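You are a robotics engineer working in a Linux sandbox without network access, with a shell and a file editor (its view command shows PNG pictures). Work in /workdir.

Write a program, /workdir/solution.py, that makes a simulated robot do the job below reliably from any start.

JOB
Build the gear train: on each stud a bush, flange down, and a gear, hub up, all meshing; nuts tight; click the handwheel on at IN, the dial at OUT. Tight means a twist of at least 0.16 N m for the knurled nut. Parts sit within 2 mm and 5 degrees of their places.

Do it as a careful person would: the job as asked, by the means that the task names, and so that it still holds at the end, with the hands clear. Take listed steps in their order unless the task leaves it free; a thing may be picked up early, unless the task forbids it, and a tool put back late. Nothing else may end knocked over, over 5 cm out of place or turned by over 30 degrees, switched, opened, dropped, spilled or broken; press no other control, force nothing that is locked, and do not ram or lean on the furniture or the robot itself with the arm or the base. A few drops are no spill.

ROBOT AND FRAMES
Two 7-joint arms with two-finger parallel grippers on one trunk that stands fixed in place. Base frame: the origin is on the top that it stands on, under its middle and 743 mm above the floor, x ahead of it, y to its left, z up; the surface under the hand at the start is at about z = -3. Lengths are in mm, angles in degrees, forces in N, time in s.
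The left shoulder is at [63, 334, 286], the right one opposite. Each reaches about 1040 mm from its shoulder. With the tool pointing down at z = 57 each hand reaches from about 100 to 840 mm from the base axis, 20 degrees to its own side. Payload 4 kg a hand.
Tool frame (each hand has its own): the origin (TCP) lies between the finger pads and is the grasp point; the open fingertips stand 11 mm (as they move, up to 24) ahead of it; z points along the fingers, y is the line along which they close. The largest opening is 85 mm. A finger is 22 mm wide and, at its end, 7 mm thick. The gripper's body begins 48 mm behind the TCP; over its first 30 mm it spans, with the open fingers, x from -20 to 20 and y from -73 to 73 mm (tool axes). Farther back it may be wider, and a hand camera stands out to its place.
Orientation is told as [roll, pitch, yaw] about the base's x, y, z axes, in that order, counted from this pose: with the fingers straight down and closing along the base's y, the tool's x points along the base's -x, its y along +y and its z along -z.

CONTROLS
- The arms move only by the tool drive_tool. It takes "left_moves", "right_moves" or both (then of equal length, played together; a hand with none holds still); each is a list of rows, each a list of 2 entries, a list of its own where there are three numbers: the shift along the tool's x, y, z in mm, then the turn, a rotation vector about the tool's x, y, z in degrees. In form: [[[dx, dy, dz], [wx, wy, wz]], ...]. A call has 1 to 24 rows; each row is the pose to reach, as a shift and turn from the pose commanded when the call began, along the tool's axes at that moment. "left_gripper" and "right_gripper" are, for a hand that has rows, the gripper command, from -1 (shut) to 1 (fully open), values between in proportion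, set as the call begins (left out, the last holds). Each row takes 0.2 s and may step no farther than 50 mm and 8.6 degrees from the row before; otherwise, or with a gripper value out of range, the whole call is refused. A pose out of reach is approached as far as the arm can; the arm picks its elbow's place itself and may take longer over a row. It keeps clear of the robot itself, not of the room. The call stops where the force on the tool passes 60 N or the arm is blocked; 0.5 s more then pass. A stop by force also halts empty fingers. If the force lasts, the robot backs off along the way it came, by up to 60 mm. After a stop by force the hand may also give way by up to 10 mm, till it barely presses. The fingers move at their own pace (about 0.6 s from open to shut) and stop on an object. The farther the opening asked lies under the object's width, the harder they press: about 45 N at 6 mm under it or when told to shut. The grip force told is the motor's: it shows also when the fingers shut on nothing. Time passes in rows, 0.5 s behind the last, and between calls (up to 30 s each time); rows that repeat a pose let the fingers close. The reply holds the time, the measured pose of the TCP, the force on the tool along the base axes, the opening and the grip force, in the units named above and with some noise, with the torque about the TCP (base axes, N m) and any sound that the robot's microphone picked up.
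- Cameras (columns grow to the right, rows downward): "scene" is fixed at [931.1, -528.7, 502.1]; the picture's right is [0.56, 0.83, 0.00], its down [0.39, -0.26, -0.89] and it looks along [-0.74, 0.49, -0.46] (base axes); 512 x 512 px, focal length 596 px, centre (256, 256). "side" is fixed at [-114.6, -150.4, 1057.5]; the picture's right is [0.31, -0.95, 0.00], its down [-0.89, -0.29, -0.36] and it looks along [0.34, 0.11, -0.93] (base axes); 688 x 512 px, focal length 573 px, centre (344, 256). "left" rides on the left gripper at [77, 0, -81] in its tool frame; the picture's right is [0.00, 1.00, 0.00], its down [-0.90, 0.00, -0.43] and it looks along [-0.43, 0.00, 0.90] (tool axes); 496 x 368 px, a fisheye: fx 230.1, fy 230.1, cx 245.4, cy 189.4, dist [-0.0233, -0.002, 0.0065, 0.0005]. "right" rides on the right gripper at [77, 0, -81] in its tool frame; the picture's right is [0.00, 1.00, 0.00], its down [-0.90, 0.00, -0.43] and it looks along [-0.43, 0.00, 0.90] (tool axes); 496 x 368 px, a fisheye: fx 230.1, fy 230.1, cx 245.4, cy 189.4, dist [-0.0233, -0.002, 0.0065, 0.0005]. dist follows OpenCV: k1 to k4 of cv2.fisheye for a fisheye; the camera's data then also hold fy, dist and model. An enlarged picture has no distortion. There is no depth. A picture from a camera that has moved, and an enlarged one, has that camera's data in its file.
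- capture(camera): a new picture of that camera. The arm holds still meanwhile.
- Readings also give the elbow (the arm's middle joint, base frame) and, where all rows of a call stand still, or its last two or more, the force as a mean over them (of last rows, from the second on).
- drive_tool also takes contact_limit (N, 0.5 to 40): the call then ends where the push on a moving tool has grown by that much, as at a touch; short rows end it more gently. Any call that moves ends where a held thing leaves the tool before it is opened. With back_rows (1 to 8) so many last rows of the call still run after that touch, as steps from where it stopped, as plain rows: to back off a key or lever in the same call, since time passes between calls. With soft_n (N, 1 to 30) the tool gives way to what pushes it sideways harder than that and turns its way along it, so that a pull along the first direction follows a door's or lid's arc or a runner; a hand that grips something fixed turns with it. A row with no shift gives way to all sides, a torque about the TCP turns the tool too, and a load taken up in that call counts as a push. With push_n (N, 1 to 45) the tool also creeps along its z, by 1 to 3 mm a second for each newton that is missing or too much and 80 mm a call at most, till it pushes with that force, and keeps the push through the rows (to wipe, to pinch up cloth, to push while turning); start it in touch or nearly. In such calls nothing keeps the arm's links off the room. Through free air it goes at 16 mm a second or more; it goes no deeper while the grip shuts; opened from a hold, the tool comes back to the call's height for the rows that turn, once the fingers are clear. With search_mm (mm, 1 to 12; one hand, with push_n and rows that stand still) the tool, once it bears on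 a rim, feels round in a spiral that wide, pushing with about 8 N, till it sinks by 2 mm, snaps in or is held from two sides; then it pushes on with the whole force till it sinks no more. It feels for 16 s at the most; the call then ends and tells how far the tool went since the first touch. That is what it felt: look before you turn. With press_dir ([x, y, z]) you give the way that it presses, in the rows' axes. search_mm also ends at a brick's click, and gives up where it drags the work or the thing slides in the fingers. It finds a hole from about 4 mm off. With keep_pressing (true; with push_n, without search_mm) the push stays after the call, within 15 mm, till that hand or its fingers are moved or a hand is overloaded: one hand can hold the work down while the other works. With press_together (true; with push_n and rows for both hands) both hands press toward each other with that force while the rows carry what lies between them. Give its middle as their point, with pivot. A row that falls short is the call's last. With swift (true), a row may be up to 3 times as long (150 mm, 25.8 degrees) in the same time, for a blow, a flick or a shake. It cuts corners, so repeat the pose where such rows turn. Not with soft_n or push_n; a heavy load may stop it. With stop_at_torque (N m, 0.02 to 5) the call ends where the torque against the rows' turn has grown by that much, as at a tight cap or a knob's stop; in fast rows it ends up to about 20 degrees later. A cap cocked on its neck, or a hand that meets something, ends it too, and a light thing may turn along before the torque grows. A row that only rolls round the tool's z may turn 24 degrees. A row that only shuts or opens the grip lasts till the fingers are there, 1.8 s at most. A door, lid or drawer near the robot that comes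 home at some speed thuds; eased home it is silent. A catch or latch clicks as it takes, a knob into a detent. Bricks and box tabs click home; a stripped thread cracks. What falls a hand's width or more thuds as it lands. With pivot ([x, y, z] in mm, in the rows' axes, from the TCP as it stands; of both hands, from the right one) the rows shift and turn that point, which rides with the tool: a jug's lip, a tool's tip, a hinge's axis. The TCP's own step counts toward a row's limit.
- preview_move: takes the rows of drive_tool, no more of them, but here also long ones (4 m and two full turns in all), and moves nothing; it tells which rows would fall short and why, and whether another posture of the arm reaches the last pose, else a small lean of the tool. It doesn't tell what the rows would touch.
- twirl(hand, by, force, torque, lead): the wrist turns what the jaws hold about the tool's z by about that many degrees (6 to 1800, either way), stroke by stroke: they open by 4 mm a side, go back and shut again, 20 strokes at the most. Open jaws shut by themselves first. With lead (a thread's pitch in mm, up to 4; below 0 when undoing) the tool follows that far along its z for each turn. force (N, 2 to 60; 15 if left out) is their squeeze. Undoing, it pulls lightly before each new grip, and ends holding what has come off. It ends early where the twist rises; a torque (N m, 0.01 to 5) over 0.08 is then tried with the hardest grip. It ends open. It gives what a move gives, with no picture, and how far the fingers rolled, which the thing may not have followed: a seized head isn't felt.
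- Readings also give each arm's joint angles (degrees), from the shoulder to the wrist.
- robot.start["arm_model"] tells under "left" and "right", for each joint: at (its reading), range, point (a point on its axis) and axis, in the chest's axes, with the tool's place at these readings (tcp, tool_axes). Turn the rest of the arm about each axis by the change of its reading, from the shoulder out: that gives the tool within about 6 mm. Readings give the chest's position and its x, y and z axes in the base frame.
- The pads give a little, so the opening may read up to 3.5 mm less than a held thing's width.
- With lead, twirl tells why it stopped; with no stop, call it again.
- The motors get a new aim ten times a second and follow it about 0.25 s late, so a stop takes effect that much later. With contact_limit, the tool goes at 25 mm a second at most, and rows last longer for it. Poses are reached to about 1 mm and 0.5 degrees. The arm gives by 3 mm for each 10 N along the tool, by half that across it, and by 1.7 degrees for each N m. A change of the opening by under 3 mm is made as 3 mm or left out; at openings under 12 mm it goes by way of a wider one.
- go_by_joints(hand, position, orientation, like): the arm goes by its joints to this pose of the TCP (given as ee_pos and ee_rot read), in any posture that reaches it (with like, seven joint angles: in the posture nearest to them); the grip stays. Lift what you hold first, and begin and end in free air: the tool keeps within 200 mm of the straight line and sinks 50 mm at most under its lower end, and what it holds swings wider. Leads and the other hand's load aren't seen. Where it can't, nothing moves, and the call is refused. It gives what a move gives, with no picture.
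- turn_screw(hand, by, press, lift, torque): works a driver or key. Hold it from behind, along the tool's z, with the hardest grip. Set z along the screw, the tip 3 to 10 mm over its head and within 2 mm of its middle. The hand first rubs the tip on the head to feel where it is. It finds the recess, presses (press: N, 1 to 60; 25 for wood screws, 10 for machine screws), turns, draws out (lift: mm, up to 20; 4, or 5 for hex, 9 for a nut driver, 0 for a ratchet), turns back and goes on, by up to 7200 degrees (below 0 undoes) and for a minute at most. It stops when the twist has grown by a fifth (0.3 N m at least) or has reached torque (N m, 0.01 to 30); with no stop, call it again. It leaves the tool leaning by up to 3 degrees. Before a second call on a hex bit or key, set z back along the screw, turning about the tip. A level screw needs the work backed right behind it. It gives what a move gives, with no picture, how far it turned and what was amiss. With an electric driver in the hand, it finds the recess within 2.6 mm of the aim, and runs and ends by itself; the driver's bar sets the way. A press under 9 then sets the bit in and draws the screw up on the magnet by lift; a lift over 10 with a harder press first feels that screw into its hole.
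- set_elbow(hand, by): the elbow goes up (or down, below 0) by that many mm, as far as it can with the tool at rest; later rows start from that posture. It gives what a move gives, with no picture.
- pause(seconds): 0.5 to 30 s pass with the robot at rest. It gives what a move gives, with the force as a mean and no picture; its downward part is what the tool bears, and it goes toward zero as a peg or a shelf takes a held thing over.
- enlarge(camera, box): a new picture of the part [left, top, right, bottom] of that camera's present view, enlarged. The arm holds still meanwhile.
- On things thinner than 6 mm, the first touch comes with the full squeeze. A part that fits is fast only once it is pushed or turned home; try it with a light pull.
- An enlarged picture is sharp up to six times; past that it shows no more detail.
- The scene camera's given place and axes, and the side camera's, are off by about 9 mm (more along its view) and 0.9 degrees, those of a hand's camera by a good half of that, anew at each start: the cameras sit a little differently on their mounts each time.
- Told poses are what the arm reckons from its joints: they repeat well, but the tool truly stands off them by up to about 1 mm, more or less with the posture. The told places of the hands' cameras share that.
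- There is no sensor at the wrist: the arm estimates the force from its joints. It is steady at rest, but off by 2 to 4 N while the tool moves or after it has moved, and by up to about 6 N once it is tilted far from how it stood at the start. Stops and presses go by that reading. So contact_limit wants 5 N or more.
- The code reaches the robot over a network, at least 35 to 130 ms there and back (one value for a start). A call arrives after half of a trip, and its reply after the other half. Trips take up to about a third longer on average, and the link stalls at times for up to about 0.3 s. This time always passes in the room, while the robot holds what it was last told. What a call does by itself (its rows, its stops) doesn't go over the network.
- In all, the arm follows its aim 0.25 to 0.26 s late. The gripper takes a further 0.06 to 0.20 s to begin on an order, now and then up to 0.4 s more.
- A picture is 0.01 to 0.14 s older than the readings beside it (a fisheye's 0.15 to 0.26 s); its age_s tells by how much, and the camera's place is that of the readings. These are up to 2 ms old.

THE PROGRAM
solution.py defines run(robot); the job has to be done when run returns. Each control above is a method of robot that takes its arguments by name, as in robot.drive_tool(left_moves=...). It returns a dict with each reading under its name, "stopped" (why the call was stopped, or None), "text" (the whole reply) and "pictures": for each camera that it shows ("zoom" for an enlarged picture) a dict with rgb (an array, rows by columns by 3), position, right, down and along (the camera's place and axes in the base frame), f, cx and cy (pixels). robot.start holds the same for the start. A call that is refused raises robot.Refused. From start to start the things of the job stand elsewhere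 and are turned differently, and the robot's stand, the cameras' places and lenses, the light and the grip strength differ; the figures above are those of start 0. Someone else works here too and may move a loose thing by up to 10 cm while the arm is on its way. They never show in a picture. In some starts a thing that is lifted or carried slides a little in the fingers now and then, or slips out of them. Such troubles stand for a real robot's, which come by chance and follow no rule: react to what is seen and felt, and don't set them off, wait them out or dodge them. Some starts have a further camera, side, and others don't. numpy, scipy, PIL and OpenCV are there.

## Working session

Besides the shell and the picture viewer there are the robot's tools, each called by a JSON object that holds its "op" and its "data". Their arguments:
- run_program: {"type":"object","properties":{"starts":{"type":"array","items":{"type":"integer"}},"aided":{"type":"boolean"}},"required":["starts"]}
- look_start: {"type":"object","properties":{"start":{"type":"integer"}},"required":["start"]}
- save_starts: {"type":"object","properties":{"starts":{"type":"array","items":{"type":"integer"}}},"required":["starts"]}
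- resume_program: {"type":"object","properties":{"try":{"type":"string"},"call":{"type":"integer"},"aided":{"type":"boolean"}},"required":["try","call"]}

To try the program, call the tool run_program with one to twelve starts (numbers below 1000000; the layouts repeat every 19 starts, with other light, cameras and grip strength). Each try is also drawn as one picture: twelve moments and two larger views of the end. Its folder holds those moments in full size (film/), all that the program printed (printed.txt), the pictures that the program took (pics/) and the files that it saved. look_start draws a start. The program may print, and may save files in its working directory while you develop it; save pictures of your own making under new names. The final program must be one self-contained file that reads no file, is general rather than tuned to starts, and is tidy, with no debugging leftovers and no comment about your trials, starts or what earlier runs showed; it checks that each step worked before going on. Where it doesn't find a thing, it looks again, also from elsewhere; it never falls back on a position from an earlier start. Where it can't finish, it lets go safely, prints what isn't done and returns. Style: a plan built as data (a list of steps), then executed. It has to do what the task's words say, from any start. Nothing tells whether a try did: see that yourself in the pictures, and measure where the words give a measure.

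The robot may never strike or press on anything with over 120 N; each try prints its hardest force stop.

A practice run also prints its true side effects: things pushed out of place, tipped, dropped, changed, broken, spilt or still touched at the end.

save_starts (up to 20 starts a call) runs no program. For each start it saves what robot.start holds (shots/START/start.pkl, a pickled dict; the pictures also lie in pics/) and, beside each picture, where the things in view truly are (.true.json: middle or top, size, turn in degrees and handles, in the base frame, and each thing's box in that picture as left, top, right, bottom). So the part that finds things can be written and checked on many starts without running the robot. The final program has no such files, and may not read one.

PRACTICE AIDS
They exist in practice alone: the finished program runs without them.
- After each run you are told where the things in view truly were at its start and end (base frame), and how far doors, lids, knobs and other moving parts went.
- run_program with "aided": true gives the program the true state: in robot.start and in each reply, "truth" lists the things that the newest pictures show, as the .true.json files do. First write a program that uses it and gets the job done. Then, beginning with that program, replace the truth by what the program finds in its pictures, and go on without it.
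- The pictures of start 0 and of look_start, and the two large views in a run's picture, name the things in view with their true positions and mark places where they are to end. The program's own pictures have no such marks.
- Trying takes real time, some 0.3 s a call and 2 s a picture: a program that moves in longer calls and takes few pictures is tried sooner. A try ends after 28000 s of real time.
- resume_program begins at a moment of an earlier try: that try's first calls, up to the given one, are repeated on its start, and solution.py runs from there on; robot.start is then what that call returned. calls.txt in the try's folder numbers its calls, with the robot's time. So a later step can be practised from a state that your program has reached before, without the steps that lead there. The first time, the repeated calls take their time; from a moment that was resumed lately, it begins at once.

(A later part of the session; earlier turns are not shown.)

```bash
cd /workdir && cat src/g_cell.py src/y_dev.py build.sh
```

```text
# ---------------------------------------------------------------- the robot in its room

@dataclass(eq=False)
class Part:
    shape: Shape
    foot: np.ndarray
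    axis: np.ndarray = field(default_factory=UP.copy)
    mark: np.ndarray = field(default_factory=lambda: np.zeros(3))   # toward a tooth or the knob
    stud: int = None                                                # where it is fitted

    def carried(self, place, axes):
        return Part(self.shape, place + axes @ self.foot, axes @ self.axis, axes @ self.mark)

    def upright(self):
        return self.axis[2] > 0.99

    def middle(self):
        return self.foot + self.axis * self.shape.middle

    def bottom(self):
        return self.foot[2] - self.shape.depth(self.axis[2])

    def solids(self):
        shape = self.shape
        if not self.upright():
            size = np.hypot(shape.radius, shape.height / 2)
            return [Solid(self.middle(), (size,) * 3, size)]
        tiers = [(shape.width / 2, shape.height), (shape.radius, shape.drums[0][1])]
        return [Solid(self.foot + UP * top / 2, (r, r, top / 2), r) for r, top in tiers]


@dataclass
class Way:
    """A way in for one hand: tool poses and postures, from free air to the work."""
    cost: float
    hand: "Hand"
    opening: float
    places: np.ndarray
    axes: np.ndarray
    postures: np.ndarray


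class Hand:
    """One arm with its gripper and camera."""

    def __init__(self, name, robot, readings):
        self.name, self.robot, self.readings = name, robot, readings
        self.arm = Arm(name, readings["arm_model"][name], readings["chest position"])
        self.aim = self.pose()
        self.lens = View(readings["pictures"][name])
        self.eye = self.aim[1].T @ (self.lens.place - self.aim[0]), self.aim[1].T @ self.lens.axes
        self.mount = np.zeros(6)
        self.studs = None       # their feet, as this arm reckons places
        self.load = None        # the held part, in the tool frame
        self.way_out = []       # places that lead back to free air
        self.settled = True

    def reading(self, what):
        return np.array(self.readings[f"{self.name}_{what}"], float)

    def joints(self):
        return self.reading("joint angles")

    def width(self):
        return float(self.reading("width"))

    def pose(self):
        axes = Rotation.from_euler("xyz", self.reading("ee_rot"), degrees=True).as_matrix()
        return self.reading("ee_pos"), axes @ POINTING_DOWN

    def held(self):
        return self.load.carried(*self.pose())

    def hold(self, part):
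        place, axes = self.pose()
        self.load = part.carried(-place @ axes, axes.T)

    def level(self):
        """How high the held part's foot is above the plate."""
        return self.held().foot[2] - self.studs[0, 2]

    def spheres(self, q=None, opening=None):
        load = self.load and [np.r_[self.load.middle(), self.load.shape.radius + 2]]
        return self.arm.spheres(self.joints() if q is None else q, opening or self.width(), load)

    def act(self, control, **arguments):
        """Runs a control that moves the arm and notes where it has ended."""
        reply = getattr(self.robot, control)(**arguments)
        self.readings.update(reply)
        self.aim, self.settled = self.pose(), False
        if self.load and ("left the tool" in str(reply["stopped"]) or self.width() < THINNEST):
            part, self.load = self.held(), None
            self.grip(part.shape.width + 12)
            raise Dropped(part)
        return reply

    def swing(self, q):
        (place,), (axes,) = self.arm.tool(q)
        angles = Rotation.from_matrix(axes @ POINTING_DOWN).as_euler("xyz", degrees=True)
        reply = self.act("go_by_joints", hand=self.name, position=place.tolist(),
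                         orientation=angles.tolist(), like=q.tolist())
        if reply["stopped"]:
            raise Trouble(reply["stopped"])
        self.aim = place, axes

    def rows(self, place, axes, step):
        shift, twist = (place - self.aim[0]) @ self.aim[1], turn_vector(self.aim[1].T @ axes)
        count = min(int(max(np.linalg.norm(shift) / step, np.linalg.norm(twist) / 7)) + 1, 24)
        return [[(shift * k / count).tolist(), (twist * k / count).tolist()] for k in range(1, count + 1)]

    def glide(self, place, axes=None, step=25, opening=None, **manner):
        """Moves the tool in a straight line."""
        start, axes = self.aim[0], self.aim[1] if axes is None else axes
        manner[f"{self.name}_moves"] = self.rows(place, axes, step)
        if opening is not None:
            manner[f"{self.name}_gripper"] = float(np.clip(opening / 42.5 - 1, -1, 1))
        reply = self.act("drive_tool", **manner)
        if not reply["stopped"] and "push_n" not in manner:
            self.aim = place, axes
        elif "on the row's line" in str(reply["stopped"]):
            line = unit(place - start)
            self.aim = start + line * (line @ (self.aim[0] - start)), axes
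        return reply

    def can_glide(self, places, axes):
        rows = [self.rows(place, turned, np.inf)[-1] for place, turned in zip(places, axes)]
        return "fall short" not in self.robot.preview_move(**{f"{self.name}_moves": rows})["text"]

    def grip(self, opening):
        return self.glide(self.aim[0], opening=opening)

    def withdraw(self):
        while self.way_out:
            self.glide(self.way_out.pop(0))

    def settle(self):
        if not self.settled:
            self.readings.update(self.robot.pause(seconds=0.5))
            self.settled = True

    def outlook(self, place, axes):
        """The camera as it stands with the tool at this pose."""
        self.lens.told = place + axes @ self.eye[0], axes @ self.eye[1]
        return self.lens.remount(self.mount)

    def look(self):
        self.settle()
        return View(self.robot.capture(camera=self.name)["pictures"][self.name], self.mount)

    def close_up(self, place, reach):
        """An enlarged picture of what lies within the reach of a place."""
        self.settle()
        lens = self.outlook(*self.pose())
        if not lens.shows(place):
            raise Trouble("the place to look at is out of the camera's view")
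        half = int(np.clip(reach * lens.f[0] / np.linalg.norm(place - lens.place), 36, 180))
        u, v = np.clip(lens.pixels(place), half, lens.size - half).astype(int).tolist()
        reply = self.robot.enlarge(camera=self.name, box=[u - half, v - half, u + half, v + half])
        return View(reply["pictures"]["zoom"], self.mount)


class Cell:
    """What is known of the bench and the things on it, and safe travel among them."""

    CRUISE = 85     # on their travels the arms stay this far above the bench, plus a margin

    def __init__(self, robot):
        self.robot = robot
        readings = dict(robot.start)
        self.hands = [Hand(name, robot, readings) for name in ("left", "right")]
        self.middle, self.yaw = None, None      # of the bench top, where the board is fixed
        self.parts = []
        self.clutter = []                       # unknown things that were felt
        self.lost = None                        # a part that went missing, as last seen
        self.train = None                       # the gear for each stud
        self.attempt = 0                        # at the present step
        self.rng = np.random.default_rng(0)

    def whim(self, count):
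        """Chance costs, so that another attempt goes about it in another way."""
        return self.rng.uniform(0, 25 * self.attempt, count)

    def fitted(self, shape, stud):
        return next((part for part in self.parts if part.shape is shape and part.stud == stud), None)

    def lose(self, part, why):
        """Gives up a part's known place, so that it is looked for; returns the trouble to raise."""
        self.parts, self.lost = [other for other in self.parts if other is not part], part
        return Trouble(f"the {part.shape.name} {why}")

    def expect_below(self, part):
        """Notes where a part that has left the fingers is to be looked for first."""
        spans = apart(self.hands[0].studs, part.foot)
        if spans.min() < 5 and part.foot[2] < self.middle[2] + PLATE_HEIGHT + 55:
            self.parts.append(Part(part.shape, part.foot, stud=int(spans.argmin())))
        else:
            self.lost = part

    def other(self, hand):
        return self.hands[hand is self.hands[0]]

    def on_bench(self, points):
        """Places in the bench's frame: x from IN to OUT, y toward the wall behind it."""
        return (points - self.middle) @ turn(self.yaw * UP)

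    def bench_solid(self, centre, half):
        axes = turn(self.yaw * UP)
        return Solid(self.middle + axes @ centre, half, 0, axes)

    def board(self):
        return self.bench_solid([0, 0, 0], np.r_[PLINTH_HALF, PLATE_HEIGHT])

    def gaps(self, hand, q, opening=None, things=None, alone=False):
        """The least gap to anything for each posture. Given the things on the bench to keep clear
        of, the hand may go low; if alone, the other arm is taken to make way."""
        centres, radii = hand.spheres(q, opening)
        others, other_radii = self.other(hand).spheres()
        if alone:
            others, other_radii = others[:, :COLUMN], other_radii[:COLUMN]
            others[..., :2] = others[0, 0, :2]
        wrist = len(ARM_SPHERES) - 1
        gaps = [sphere_gaps(centres[:, FOREARM:], radii[FOREARM:], centres[:, :COLUMN], radii[:COLUMN]),
                sphere_gaps(centres[:, wrist:], radii[wrist:], centres[:, COLUMN:14], radii[COLUMN:14])]
        centres, radii = centres[:, COLUMN:], radii[COLUMN:]
        gaps.append(sphere_gaps(centres, radii, others, other_radii))
        local = self.on_bench(centres)
        room = [BENCH_HALF[1] + 30 - local[..., 1], BENCH_HALF[0] + 110 + local[..., 0],
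                self.bench_solid([1250, 0, 0], (500, 600, 250)).distance(centres)]
        room += [solid.distance(centres) for solid in TRUNK]
        gaps.append((np.min(room, 0) - radii).min(1))
        heights = local[..., 2] - radii
        if things is None:
            return np.min(gaps + [heights.min(1) - self.CRUISE], 0)
        low = slice(wrist - COLUMN, -1 if hand.load else None)
        gaps += [heights[:, :low.start].min(1) - 45, (heights + 50 * (radii < 15))[:, low].min(1)]
        gaps += [2 * (solid.distance(centres[:, low]) - radii[low]).min(1) for solid in things]
        return np.min(gaps, 0)

    def things_near(self, places, skip=()):
        parts = [part for part in self.parts if part not in skip and apart(part.foot, places).min() < 260]
        return [self.board()] + [solid for part in parts for solid in part.solids()]

    def ways(self, hand, places, axes, costs, opening=None, things=None):
        """The clear ones among candidate rows of tool poses, each in its best postures."""
        axes = np.broadcast_to(axes if axes.ndim == 4 else axes[:, None], places.shape + (3,))
        q, index = hand.arm.postures(places[:, -1], axes[:, -1])
        postures, gaps = np.zeros((len(q), 0, 7)), np.full(len(q), 60.0)
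        for k in reversed(range(places.shape[1])):
            if not len(q):
                return []
            q, good = hand.arm.follow(q, places[index, k], axes[index, k])
            gaps = np.minimum(gaps, self.gaps(hand, q, opening, things if k else None, alone=True))
            keep = good & (gaps > 2)
            q, index, gaps = q[keep], index[keep], gaps[keep]
            postures = np.concatenate([q[:, None], postures[keep]], 1)
        costs = (np.broadcast_to(costs, len(places))[index] + 900 / (gaps + 3)
                 + 300 / hand.arm.slack(postures).min(1) + np.abs(postures[:, -1, 1]) / 8
                 + np.linalg.norm(q - hand.joints(), axis=1) / 10)
        return [Way(costs[i], hand, opening, places[index[i]], axes[index[i]], postures[i])
                for i in np.argsort(costs)[:60]]

    def hidden(self, view, points, hand=None, q=None, margin=0.0):
        """Which points the robot hides from a camera, with one arm in posture q if given."""
        bodies = [each.spheres(q if each is hand else None) for each in self.hands]
        centres = np.vstack([body[0][0] for body in bodies] + [MAST_SPHERES[:, :3]]) - view.place
        radii = np.concatenate([body[1] for body in bodies] + [MAST_SPHERES[:, 3]])
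        ranges = np.linalg.norm(centres, axis=1)
        ahead = ranges > radii + margin + 8
        along = unit(points - view.place) @ centres[ahead].T
        reach = np.linalg.norm(points - view.place, axis=-1, keepdims=True)
        nearest = np.clip(along, 0, reach)
        misses = ranges[ahead] ** 2 - 2 * nearest * along + nearest ** 2
        return (misses < (radii + margin)[ahead] ** 2).any(-1)

    def travel(self, hand, goal):
        """Takes the arm to a posture, if there is a path."""
        path = find_path(hand.arm, hand.joints(), goal, lambda q: self.gaps(hand, q), self.rng)
        try:
            for a, b in itertools.pairwise(path or []):
                for q in gentle_legs(hand.arm, a, b):
                    hand.swing(q)
        except self.robot.Refused:
            note("refused leg", hand.name, hand.joints(), q, hand.arm.tool([hand.joints(), q])[0].ravel(), self.gaps(hand, between(hand.joints(), q)).min())
            return False
        return path is not None

    def make_room(self, hand, postures, wanted=70):
        """Parks the other arm if it stands too near these postures or the path to them."""
        idle = self.other(hand)
        path = between(hand.joints(), postures[0], 15)

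        def room(q, postures):
            centres, radii = hand.spheres(postures)
            return sphere_gaps(*idle.spheres(q), np.vstack(centres), np.tile(radii, len(centres)))

        if room(idle.joints(), postures) > wanted and room(idle.joints(), path) > wanted / 2:
            return
        q = np.column_stack(combinations(np.arange(-165, 166, 15), [-25, 0, 25, 50], [0], [45, 90, 120],
                                         [0], [0], [idle.joints()[6]])).astype(float)
        q[:, 5] = np.minimum(180 - q[:, 1] - q[:, 3], 110)
        q = q[self.gaps(idle, q) > 15]
        costs = (np.linalg.norm(q - idle.joints(), axis=1) / 5 + self.whim(len(q))
                 - np.interp(room(q, postures), [-100, 30, wanted, 250], [-2600, 0, 100, 200])
                 - np.minimum(room(q, path), 250) / 2
                 - np.minimum(apart(idle.arm.tool(q)[0], self.middle), 600) / 4)
        for i in np.argsort(costs)[:4]:
            if self.travel(idle, q[i]):
                return

    def enter(self, ways, what):
        """Travels to the start of the best way that the robot can follow, and returns it."""
        tried = []
        for way in sorted(ways, key=lambda way: way.cost):
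            hand = way.hand
            if len(tried) == 8:
                break
            if any(old.hand is hand and np.abs(old.postures - way.postures).max() < 20 for old in tried):
                continue
            tried.append(way)
            self.make_room(hand, way.postures)
            if self.gaps(hand, way.postures, things=[]).min() < 0 or not self.travel(hand, way.postures[0]):
                continue
            if len(way.places) == 1 or hand.can_glide(way.places[1:], way.axes[1:]):
                return way
        raise Trouble(f"no clear way to {what}")



# ---- development only
import pickle as _pk, time as _time
np.set_printoptions(precision=2, suppress=True, linewidth=200)
_D = dict(n=0, clock=0, truth=None, t0=_time.time())
def note(*a):
    print(f"[{_D['n']} {_D['clock']:.0f}s]", *[round(float(x), 2) if isinstance(x, (float, np.floating)) else str(x).replace('array', '') for x in a], flush=True, file=open('log.txt', 'a'))
class _Spy:
    def __init__(s, r): s.r = r; s.start = r.start; s.Refused = r.Refused; _D['truth'] = r.start.get('truth')
    def __getattr__(s, n):
        def f(**k):
            _D['n'] += 1
            if _time.time() - _D['t0'] > globals().get('CAP', 1e9): raise SystemExit('cap')
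            try: o = getattr(s.r, n)(**k)
            except s.Refused as e:
                note('REFUSED', n, e); raise
            _D['clock'] = o.get('clock', _D['clock']); _D['truth'] = o.get('truth') or _D['truth']
            for t in o.get('truth') or []:
                if t['tilt'] > 12 and (t['name'], tuple(t['centre'])) not in _D.setdefault('odd', []) and n in ('capture', 'enlarge'): _D['odd'].append((t['name'], tuple(t['centre']))); note('TILTED', t['name'], t['centre'], t['tilt'])
            if n == 'go_by_joints':
                got = np.array(o[k['hand'] + '_joint angles']); print(_D['n'], k['hand'], *np.round(np.r_[_D.get(k['hand'], got * 0), k['like'], got], 1), file=open('legs.txt', 'a'))
                if np.abs(got - k['like']).max() > 3: note('STRAY', k['hand'], _D.get(k['hand']), np.array(k['like']), got)
            for h in ('left', 'right'): _D[h] = np.array(o.get(h + '_joint angles', _D.get(h, np.zeros(7))))
            if any('leant' in a for a in o): note('LEANT', _D['left'], _D['right'])
            extra = {a: b for a, b in o.items() if b is not None and not a.startswith(('left_', 'right_', 'chest', 'text', 'clock', 'truth', 'pictures', 'stopped in', 'stops so', 'hardest')) and 'joints allow' not in a}
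            if n == 'preview_move': extra = 'fall short' in o['text'] and o['text'][:500]
            if extra and n not in ('enlarge', 'capture'): note('  ', n, str(extra).replace('the force on the tool changed by as much as was asked', 'TOUCH').replace("; the commanded pose now lies on the row's line, as far along as the tool got", '').replace('; the commanded pose is now the measured one', ' (M)'))
            return o
        return f
def keep(tag, view, **k):
    v = dict(view.__dict__); v['rgb'] = cv2.imencode('.jpg', np.uint8(view.rgb), [1, 97, cv2.IMWRITE_JPEG_SAMPLING_FACTOR, cv2.IMWRITE_JPEG_SAMPLING_FACTOR_444])[1]
    _pk.dump(dict(view=v, truth=_D['truth'], **k), open(f"{tag}_{_D['n']:04d}.pkl", 'wb'))
def true_parts():
    N = {'gear bush': BUSH, 'knurled nut': NUT, 'dial': DIAL, 'handwheel': HANDWHEEL}
    N.update({g.name.replace(' gear', ' train gear'): g for g in GEARS})
    return [Part(N[t['name']], np.r_[t['centre'][:2], t['foot_top_z'][0]]) for t in _D['truth'] or [] if t['name'] in N]
def true_load(hand):
    place, axes = hand.pose()
    T = [t for t in _D['truth'] or [] if np.linalg.norm(t['centre'] - place) < 45]
    return [(t['name'][-9:], (np.r_[t['centre'][:2], t['foot_top_z'][0]] - place) @ axes, t['tilt'], t['yaw']) for t in T]
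def true_at(foot): return [(t["name"][-9:], t["centre"], t["tilt"]) for t in _D["truth"] or [] if apart(t["centre"], foot) < 12]
def _part(p): return p and (KIT.index(p.shape), p.foot, p.axis, p.mark, p.stud)
def _unpart(p): return p and Part(KIT[p[0]], *p[1:])
def checkpoint(cell, step):
    note('=====', step.what)
    if step not in PLAN: return
    d = dict(step=PLAN.index(step), lost=_part(cell.lost), cell={k: v for k, v in cell.__dict__.items() if k not in ('robot', 'hands', 'parts', 'train', 'lost', 'clutter')},
             parts=[_part(p) for p in cell.parts], train=cell.train and [KIT.index(g) for g in cell.train],
             hands=[dict({k: v for k, v in h.__dict__.items() if k in ('mount', 'studs', 'aim')}, load=_part(h.load)) for h in cell.hands])
    _pk.dump(d, open(f"state_{_D['n']:04d}.pkl", 'wb'))
def resumed(cell, plan):
    if not _STATE: return plan
    d = _STATE
    cell.__dict__.update(d['cell']); cell.lost = _unpart(d.get('lost')); cell.parts = [_unpart(p) for p in d['parts']]; cell.train = d['train'] and [KIT[i] for i in d['train']]
    for h, e in zip(cell.hands, d['hands']): h.__dict__.update(e); h.load = _unpart(e['load'])
    return plan[d['step']:]
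_STATE = None
#STATE
_run = run
def run(robot):
    spy = _Spy(robot)
    if _STATE:
        _D['n'] = _STATE['n']; spy.start = dict(robot.start, arm_model=_STATE['arm_model'])
        spy.start['pictures'] = {c: spy.capture(camera=c)['pictures'][c] for c in ('left', 'right')}
        spy.start.update({k: v for k, v in spy.pause(seconds=.5).items() if k != 'pictures'})
    _pk.dump(spy.start['arm_model'], open('arm_model.pkl', 'wb'))
    try: _run(spy)
    finally: note('real time', _time.time() - _D['t0'])
#!/bin/bash
cd /workdir/src
cat a_head.py a2_parts.py b_arm.py c_room.py d_view.py e_board.py f_fit.py g_cell.py h_see.py i_work.py j_plan.py "$@" y_dev.py > ../solution.py
cp ../solution.py ../lib_t.py
```

```bash
cd /workdir && cat src/h_see.py src/j_plan.py
```

```text
# ---------------------------------------------------------------- looking

def find_board(cell):
    """Finds the board, and with it the bench, in the pictures of all cameras."""
    grid, yaws = level_grid([350, 0, PLATE_HEIGHT - 5], 500, 5), np.arange(0.0, 360, 5)
    votes = 0
    for camera in cell.robot.start["pictures"]:
        view = View(cell.robot.capture(camera=camera)["pictures"][camera])
        scores = board_scores(view, grid, view.shows(grid) & ~cell.hidden(view, grid), yaws).clip(0)
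        weight = 0.1 if view.lens is None else 0.5
        votes = votes + ndimage.maximum_filter(scores, (1, 5, 5)) ** 2 + weight * scores ** 2
    best = peak(votes)
    if votes[best] < 0.9:
        for hand in cell.hands:
            hand.glide(hand.aim[0] + [-30, 0, 60], turn([0, 12, 0]) @ hand.aim[1])
        raise Trouble("the board is not in sight")
    cell.middle, cell.yaw = grid[best[1:]] - PLATE_HEIGHT * UP, yaws[best[0]]


def view_poses(hand, target, yaws, leans, distances):
    """Tool poses that put the target in the middle of the hand's picture."""
    axes = tool_axes(yaws, leans)
    return target - apply(axes, hand.eye[0] + distances[:, None] * hand.eye[1][:, 2]), axes


def variety(turns):
    """How much a set of tool orientations differs, in its three main directions."""
    offsets = np.vstack(turns - np.mean(turns, 0))
    return np.linalg.eigvalsh(offsets.T @ offsets)


def face_board(cell, hand, earlier, distance, aside):
    """Looks at the board: first from above, then from where it differs most from earlier looks."""
    yaws, leans, distances = combinations(np.arange(0, 360, 30), [0, 25, 50], [190, 240, 320])
    places, axes = view_poses(hand, cell.middle + 55 * UP + aside * heading(cell.yaw),
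                              cell.yaw + yaws, leans, distances)
    costs = np.abs(distances - distance) / 2
    if earlier:
        costs -= [150 * np.log(variety(earlier + [one]) + 0.03) @ [1, 0.3, 0.3] for one in axes]
    else:
        costs += 2 * np.abs(leans - 25) + 80 * np.abs(heading(yaws)[:, 0])
    row = cell.middle + 55 * UP + np.linspace(-100, 100, 9)[:, None] * heading(cell.yaw)
    ways = cell.ways(hand, places[:, None], axes, costs)
    for way in ways:
        lens = hand.outlook(way.places[0], way.axes[0])
        way.cost += 15 * cell.hidden(lens, row, hand, way.postures[0], 7).sum()
    return cell.enter(ways, "look at the board").axes[0]


def square_up(cell, view):
    """Corrects the board's place by a picture from above."""
    grid, yaws = level_grid(cell.middle + PLATE_HEIGHT * UP, 220, 2), cell.yaw + np.arange(-6, 6.5, 0.5)
    scores = board_scores(view, grid, view.shows(grid), yaws)
    best = peak(scores)
    if scores[best] < 0.5:
        raise Trouble("the board does not show from above")
    cell.middle, cell.yaw = grid[best[1:]] - PLATE_HEIGHT * UP, yaws[best[0]]


def rough_studs(cell, view):
    """The studs' feet, from the brightest spots of steel on the plate."""
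    grid = level_grid(cell.middle + (PLATE_HEIGHT + 30) * UP, 130, 1)
    rgb, local = view.colours(grid), cell.on_bench(grid)
    steel = np.log(rgb[..., 0] + rgb[..., 2] + 20)
    spots = ndimage.gaussian_filter(steel, 2) - ndimage.gaussian_filter(steel, 6)
    spots *= (np.abs(local[..., 0]) < 108) & (np.abs(local[..., 1] - 10) < 33)
    tops = []
    for _ in STUDS:
        tops.append(grid[peak(spots)])
        spots[apart(grid, tops[-1]) < 26] = 0
    return np.array(sorted(tops, key=lambda top: cell.on_bench(top)[0])) - 30 * UP


def adjust(sightings, feet):
    """The camera mount and stud feet that fit all sightings, and how far each sighting is off."""
    def unpack(values):
        return np.c_[values[7:].reshape(-1, 2), np.full(len(feet), values[6])]

    def misses(values):
        tops = unpack(values) + [stud.height * UP for stud in STUDS]
        return np.array([(view.remount(values[:6]).pixels(tops[k]) - pixel) / scale
                         for k, view, pixel, scale in sightings])

    start = np.r_[np.zeros(6), feet[0, 2], feet[:, :2].ravel()]
    spread = np.r_[[4] * 3, [0.4] * 3, 6, [20] * 2 * len(feet)]
    values = least_squares(lambda v: np.r_[misses(v).ravel() / 0.25, (v - start) / spread],
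                           start, loss="soft_l1", f_scale=2).x
    return values[:6], unpack(values), np.linalg.norm(misses(values), axis=1)


def measure_studs(cell, side):
    """Sights the studs from several sides, which also tells how the camera sits on its mount."""
    hand, sightings, sides = cell.hands[side], [], []
    for stance in ((320, 0), (190, 0), (190, -70), (240, 70), (190, -70), (190, 70), (190, 0)):
        sides.append(face_board(cell, hand, sides, *stance))
        if len(sides) == 1:
            overview = hand.close_up(cell.middle + PLATE_HEIGHT * UP, 170)
            square_up(cell, overview)
            known = cell.other(hand).studs
            feet = rough_studs(cell, overview) if known is None else known
        reach = 14 if len(sightings) < 8 else 7
        for k, (stud, foot) in enumerate(zip(STUDS, feet)):
            top, lens = foot + stud.height * UP, hand.outlook(*hand.pose())
            if not lens.shows(top, 20) or cell.hidden(lens, top, margin=5):
                continue
            view = hand.close_up(top, 25)
            foot, score = match(view, stud, foot, reach)
            foot, _, share = refine(view, stud, foot)
            if score > 0.4 and share > 0.45:
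                sightings.append((k, view, view.pixels(foot + stud.height * UP), magnification(view, top)))
        if sightings:
            hand.mount, feet, misses = adjust(sightings, feet)
    good = [sighting for sighting, miss in zip(sightings, misses) if miss < 1] if sightings else []
    if np.bincount([k for k, *_ in good], minlength=len(STUDS)).min() < 3 or variety(sides)[0] < 0.15:
        hand.mount = np.zeros(6)
        raise Trouble("the studs were not seen well enough")
    hand.mount, hand.studs, misses = adjust(good, feet)
    cell.middle[2] = hand.studs[0, 2] - PLATE_HEIGHT
    square_up(cell, overview.remount(hand.mount))
    note("calibrated", variety(sides), hand.name, hand.mount, hand.studs.ravel(), apart(hand.studs[1:], hand.studs[:-1]), len(sightings), len(good), misses.mean(), misses.max())


def choose_gears(cell):
    """Gears mesh where the studs stand apart by the sum of the pitch radii and a little play."""
    studs = np.mean([hand.studs for hand in cell.hands], 0)
    spans = apart(studs[1:], studs[:-1]) - 0.6

    def misfit(train):
        return np.abs([a.teeth + b.teeth for a, b in itertools.pairwise(train)] - spans).max()

    cell.train = min(itertools.permutations(GEARS), key=misfit)
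    if misfit(cell.train) > 1.5:
        raise Trouble("no order of the gears fits the studs")


def open_bench(cell, points):
    """Which points lie over the bench top where a loose part can be."""
    local = np.abs(cell.on_bench(points))[..., :2]
    taken = (local < PLINTH_HALF + 7).all(-1) | (local < (170, 16)).all(-1)
    for solid in (TRUNK[0], *TRUNK[-2:]):
        taken |= solid.distance(points * [1, 1, 0]) < 8
    return (local < BENCH_HALF - 12).all(-1) & ~taken


def blemishes(cell, view):
    """A grid over the bench, and how much each point stands out from the bare top (-1: unseen)."""
    grid = level_grid(np.r_[view.place[:2], cell.middle[2] + 10], 520, 2.5)
    seen = view.shows(grid, 8) & open_bench(cell, grid) & (unit(view.place - grid)[..., 2] > 0.62)
    seen[seen] = ~cell.hidden(view, grid[seen], margin=9)
    if not seen.any():
        return grid, np.full(seen.shape, -1.0)
    rgb = view.colours(grid)
    marks = np.dstack([np.log(rgb.sum(-1) + 30) / 0.3, tint(rgb, 0, 1) / 0.05, tint(rgb, 1, 2) / 0.06])
    coarse = np.where(seen[..., None], marks, np.nan)[::6, ::6]
    patches = np.lib.stride_tricks.sliding_window_view(
        np.pad(coarse, ((5, 5), (5, 5), (0, 0)), constant_values=np.nan), (11, 11), (0, 1))
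    bare = np.ma.median(np.ma.masked_invalid(patches.reshape(coarse.shape + (-1,))), -1)
    bare = np.where(np.ma.getmaskarray(bare), np.median(marks[seen], 0), bare.data)
    odd = marks - cv2.resize(np.float32(bare), seen.shape)
    odd = np.minimum(np.linalg.norm(odd, axis=-1), 3) * seen
    return grid, np.where(seen, ndimage.gaussian_filter(odd, 2), -1)


def vantage(cell, spots, weights, height):
    """Takes a camera to where it looks down on the most of the spots; tells which those are."""
    count, ways = 150, []
    for hand in cell.hands:
        targets = spots[cell.rng.choice(len(spots), count, p=weights / weights.sum())]
        targets = targets + cell.rng.normal(0, height / 6, (count, 3)) * [1, 1, 0]
        places, axes = view_poses(hand, targets, cell.rng.uniform(-180, 180, count),
                                  cell.rng.uniform(0, 35, count), cell.rng.uniform(0.8, 1.1, count) * height)
        ways += cell.ways(hand, places[:, None], axes, cell.rng.uniform(0, 60, count))

    def covered(hand, place, axes, q):
        lens = hand.outlook(place, axes)
        return (lens.shows(spots, 25) & (unit(lens.place - spots)[:, 2] > 0.7)
                & ~cell.hidden(lens, spots, hand, q, 14))

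    for way in ways:
        share = weights[covered(way.hand, way.places[0], way.axes[0], way.postures[0])].sum() / weights.sum()
        way.cost = way.cost / 4 - 400 * share
    hand = cell.enter(ways, "look over the bench").hand
    return hand, covered(hand, *hand.pose(), None)


def overlook(cell, around, spread, height):
    """Yields hands that look over the bench, from one place after another, while parts are missing."""
    spots = level_grid(cell.middle + 10 * UP, 760, 20).reshape(-1, 3)
    spots = spots[open_bench(cell, spots)]
    weights = 1 / (1 + (apart(spots, around) / spread) ** 6)
    for _ in range(14):
        if missing(cell):
            hand, covered = vantage(cell, spots, weights, height)
            weights[covered] *= 0.02
            yield hand


def missing(cell):
    shapes = list(KIT)
    for part in cell.parts + [hand.load for hand in cell.hands if hand.load]:
        if part.shape in shapes:
            shapes.remove(part.shape)
    return shapes


def toothing(view, shape, foot):
    """How strongly teeth show where this gear would have the far half of its rim."""
    angles = bearing(foot - view.place) + np.linspace(-90, 90, 6 * shape.teeth, endpoint=False)
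    rim = np.log(view.colours(foot + 8.3 * UP + (shape.teeth - 1) * heading(angles)) + 25)
    rim -= ndimage.uniform_filter1d(rim, 12, axis=0)
    beat = np.exp(1j * shape.teeth * np.radians(angles))[:, None]
    return np.median(np.linalg.norm(ndimage.uniform_filter1d(rim * beat, 24, axis=0), axis=1))


def find_mark(view, shape, foot):
    """The direction of a gear's tooth or of the handwheel's knob."""
    if shape is HANDWHEEL:
        return unit(best_foot(view, KNOB, foot + KNOB_CIRCLE * heading(np.arange(360)), blur=0.6)[0] - foot)
    if not shape.teeth:
        return np.zeros(3)
    angles = np.linspace(0, 360, 24 * shape.teeth, endpoint=False)
    tips = np.log(view.colours(foot + 9 * UP + (shape.teeth + 0.8) * heading(angles)) + 25)
    edges = np.linalg.norm(np.roll(tips, 1, 0) - np.roll(tips, -1, 0), axis=1)
    edges /= ndimage.uniform_filter1d(edges, 48, mode="wrap") + 0.03
    return heading(np.angle(edges @ np.exp(1j * shape.teeth * np.radians(angles)), deg=True) / shape.teeth)


def recognise(view, place, reach):
    """The shape that best fits a part standing near the place: its foot, score and share."""
    kinds = [BUSH, GEARS[0], NUT, HANDWHEEL, DIAL]
    fits = [match(view, shape, place, reach) for shape in kinds]
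    shape, (foot, score) = max(zip(kinds, fits), key=lambda pair: pair[1][1])
    foot, _, share = refine(view, shape, foot)
    if shape.teeth:
        shape = max(GEARS, key=lambda gear: toothing(view, gear, foot))
    note("recognise", shape.name, foot, np.array([f[1] for f in fits]), share); keep("cand", view, place=place, foot=foot)
    return shape, foot, score, share


def odd_spots(cell, hand):
    """Yields the places where the hand's camera shows something unknown; forgets parts that are gone."""
    grid, odd = blemishes(cell, hand.look())
    for part in list(cell.parts):
        there = odd[apart(grid, part.foot) < part.shape.radius + 16]
        if len(there) and 0 <= there.min() and there.max() < 0.6:
            cell.parts.remove(part)
    for _ in range(25):
        for part in cell.parts:
            odd[apart(grid, part.foot) < part.shape.radius + 16] = 0
        if odd.max() < 0.9:
            return
        place, known = grid[peak(odd)], len(cell.parts)
        yield place
        odd[apart(grid, place) < (14 if len(cell.parts) > known else 30)] = 0


def spot_parts(cell, hand):
    """Notes the upright parts that the hand's camera shows. Too many of a kind are all doubted."""
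    for place in odd_spots(cell, hand):
        shape, foot, score, share = recognise(hand.close_up(place, 70), place - 10 * UP, 24)
        if (score > 0.5 and score + share > 1.05 and open_bench(cell, foot)
                and all(apart(foot, part.foot) > 15 for part in cell.parts)):
            cell.parts.append(Part(shape, foot))
    shapes = [part.shape for part in cell.parts]
    cell.parts = [part for part in cell.parts
                  if part.stud is not None or shapes.count(part.shape) <= KIT.count(part.shape)]


def survey(cell, height=450):
    """Looks over the bench till the whole kit is accounted for."""
    for hand in overlook(cell, cell.middle, 350, height):
        spot_parts(cell, hand)


def walk_round(cell, place):
    """Close views of a place, from sides as far apart as the arms allow."""
    views, sights = [], [-0.9 * UP]
    yaws, leans, distances = combinations(np.arange(0, 360, 20), [-25, -10, 10, 25, 45, 60], [230, 320])
    for _ in range(4):
        ways = []
        for hand in cell.hands:
            places, axes = view_poses(hand, place, yaws, leans, distances)
            rays = place - axes @ hand.eye[1][:, 2] * np.arange(30, 300, 20)[:, None, None]
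            room = np.min([solid.distance(rays) for solid in TRUNK + [cell.board()]], (0, 1))
            costs = (900 * np.max(axes @ hand.eye[1][:, 2] @ np.transpose(sights), 1)
                     + 50 * (12 - room).clip(0) + cell.rng.uniform(0, 40, len(yaws)))
            for way in cell.ways(hand, places[:, None], axes, costs):
                lens = hand.outlook(way.places[0], way.axes[0])
                way.cost += 600 * cell.hidden(lens, place, hand, way.postures[0], 8)
                ways.append(way)
        with contextlib.suppress(Trouble):
            views.append(cell.enter(ways, "look from the side").hand.close_up(place, 80))
            sights.append(unit(place - views[-1].place))
    return views


def identify(cell, views, place, reach):
    """The missing part that fits the views best, lying in any way about a place; and its score."""
    place = np.r_[place[:2], cell.middle[2] + 32]
    things = [cell.bench_solid([0, 0, 0], np.r_[PLATE_HALF, PLATE_HEIGHT]),
              cell.bench_solid([0, 0, 0], np.r_[PLINTH_HALF, PLATE_HEIGHT] - [3, 3, 8]),
              Solid((0, 0, 20), (46, 46, 30), 46), *TRUNK[-2:]]
    things += [solid for part in cell.parts if apart(part.foot, place) < reach + 90 for solid in part.solids()]

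    def clearance(points):
        return np.min([points[..., 2] - cell.middle[2]] + [solid.distance(points) for solid in things], 0)

    score, middle, axis, shape = max((fit_anyhow(views, shape, place, reach, clearance) + (shape,)
                                      for shape in set(missing(cell))), key=itemgetter(0))
    note("examine" if len(views) > 1 else "   spot", place, shape.name, score, middle, axis, true_at(middle)); [keep(f"round{k}", v, place=place, name=shape.name, middle=middle, axis=axis, parts=[_part(p) for p in cell.parts], bench=cell.middle[2]) for k, v in enumerate(views) if len(views) > 1]
    axis = np.rint(axis) if abs(axis[2]) > 0.98 else axis
    part = Part(shape, middle - shape.middle * axis, axis)
    for floor in cell.middle[2] + np.array([0, PLATE_HEIGHT]):
        if abs(part.bottom() - floor) < 3.5:
            part.foot[2] += floor - part.bottom()
    return part, score


def hunt(cell, lost, spread):
    """Looks for a part that went missing: where something of its colour shows on the bench, on
    the board, and beside the other parts."""
    suspects = [(40, cell.middle + x * heading(cell.yaw) + 35 * UP) for x in (-105, -35, 35, 105)]
    suspects += [(120, np.r_[part.foot[:2], cell.middle[2] + 12])
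                 for part in cell.parts + [lost] if open_bench(cell, part.foot)]
    examined = []
    for hand in overlook(cell, lost.foot, spread, 330):
        for place in odd_spots(cell, hand):
            if all(apart(place, old) > 12 or cost > 100 for cost, old in suspects):
                score = identify(cell, [hand.close_up(place, 80)], place, 0)[1]
                suspects.append((np.interp(score, [0, 0.5, 1], [500, 0, -100]), place))
        costs = [cost + 75 * apart(place, lost.foot) / spread + sum(250 * (apart(place, old) < 45) for old in examined)
                 for cost, place in suspects]
        examined.append(suspects[np.argmin(costs)][1])
        part, score = identify(cell, walk_round(cell, examined[-1]), examined[-1], 48)
        if 0.18 < score < 0.45 and apart(part.middle(), examined[-1]) > 25:
            part, score = identify(cell, walk_round(cell, part.middle()), part.middle(), 0)
        if score > 0.28 + apart(part.foot, lost.foot) / 5000:
            cell.parts.append(part)
            if part.shape is lost.shape:
                part.stud = lost.stud if part.upright() and apart(part.foot, lost.foot) < 4 else None
                return

# ---------------------------------------------------------------- the plan

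@dataclass
class Step:
    what: str
    action: callable
    arguments: tuple = ()
    attempts: int = 10


PLAN = [
    Step("find the board", find_board, attempts=4),
    Step("measure the studs with the left hand", measure_studs, (0,), attempts=4),
    Step("measure the studs with the right hand", measure_studs, (1,), attempts=4),
    Step("choose a gear for each stud", choose_gears, attempts=1),
    Step("look for the parts", survey),
    *(Step(f"bush on stud {stud + 1}", fit, (BUSH, stud, seat_bush)) for stud in range(5)),
    *(Step(f"gear in mesh on stud {stud + 1}", fit, (None, stud, mesh_gear)) for stud in range(5)),
    *(Step(f"nut tight on stud {stud + 1}", fit, (NUT, stud, tighten_nut)) for stud in (1, 2, 3)),
    Step("handwheel clicked on at IN", fit, (HANDWHEEL, 0, click_on)),
    Step("dial clicked on at OUT", fit, (DIAL, 4, click_on)),
]
WIND_UP = Step("empty the hands", empty_hands, attempts=4)


def carry_out(cell, step):
    """Tries a step till it has worked or its attempts are used up."""
    for cell.attempt in range(step.attempts):
        try:
            for hand in cell.hands:
                hand.withdraw()
            checkpoint(cell, step)
            step.action(cell, *step.arguments)
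            return True
        except (Trouble, cell.robot.Refused) as trouble:
            print(f"{step.what}: {trouble}")
            note("TROUBLE", step.what, trouble)
            if isinstance(trouble, Dropped):
                note("dropped at", trouble.part.foot, cell.on_bench(trouble.part.foot))
                cell.expect_below(trouble.part)
            if isinstance(trouble, Hopeless):
                break
    return False


def run(robot):
    cell = Cell(robot)
    left = list(itertools.dropwhile(lambda step: carry_out(cell, step), resumed(cell, PLAN)))
    carry_out(cell, WIND_UP)
    print("Not done: " + "; ".join(step.what for step in left) if left else "The gear train is built.")
```

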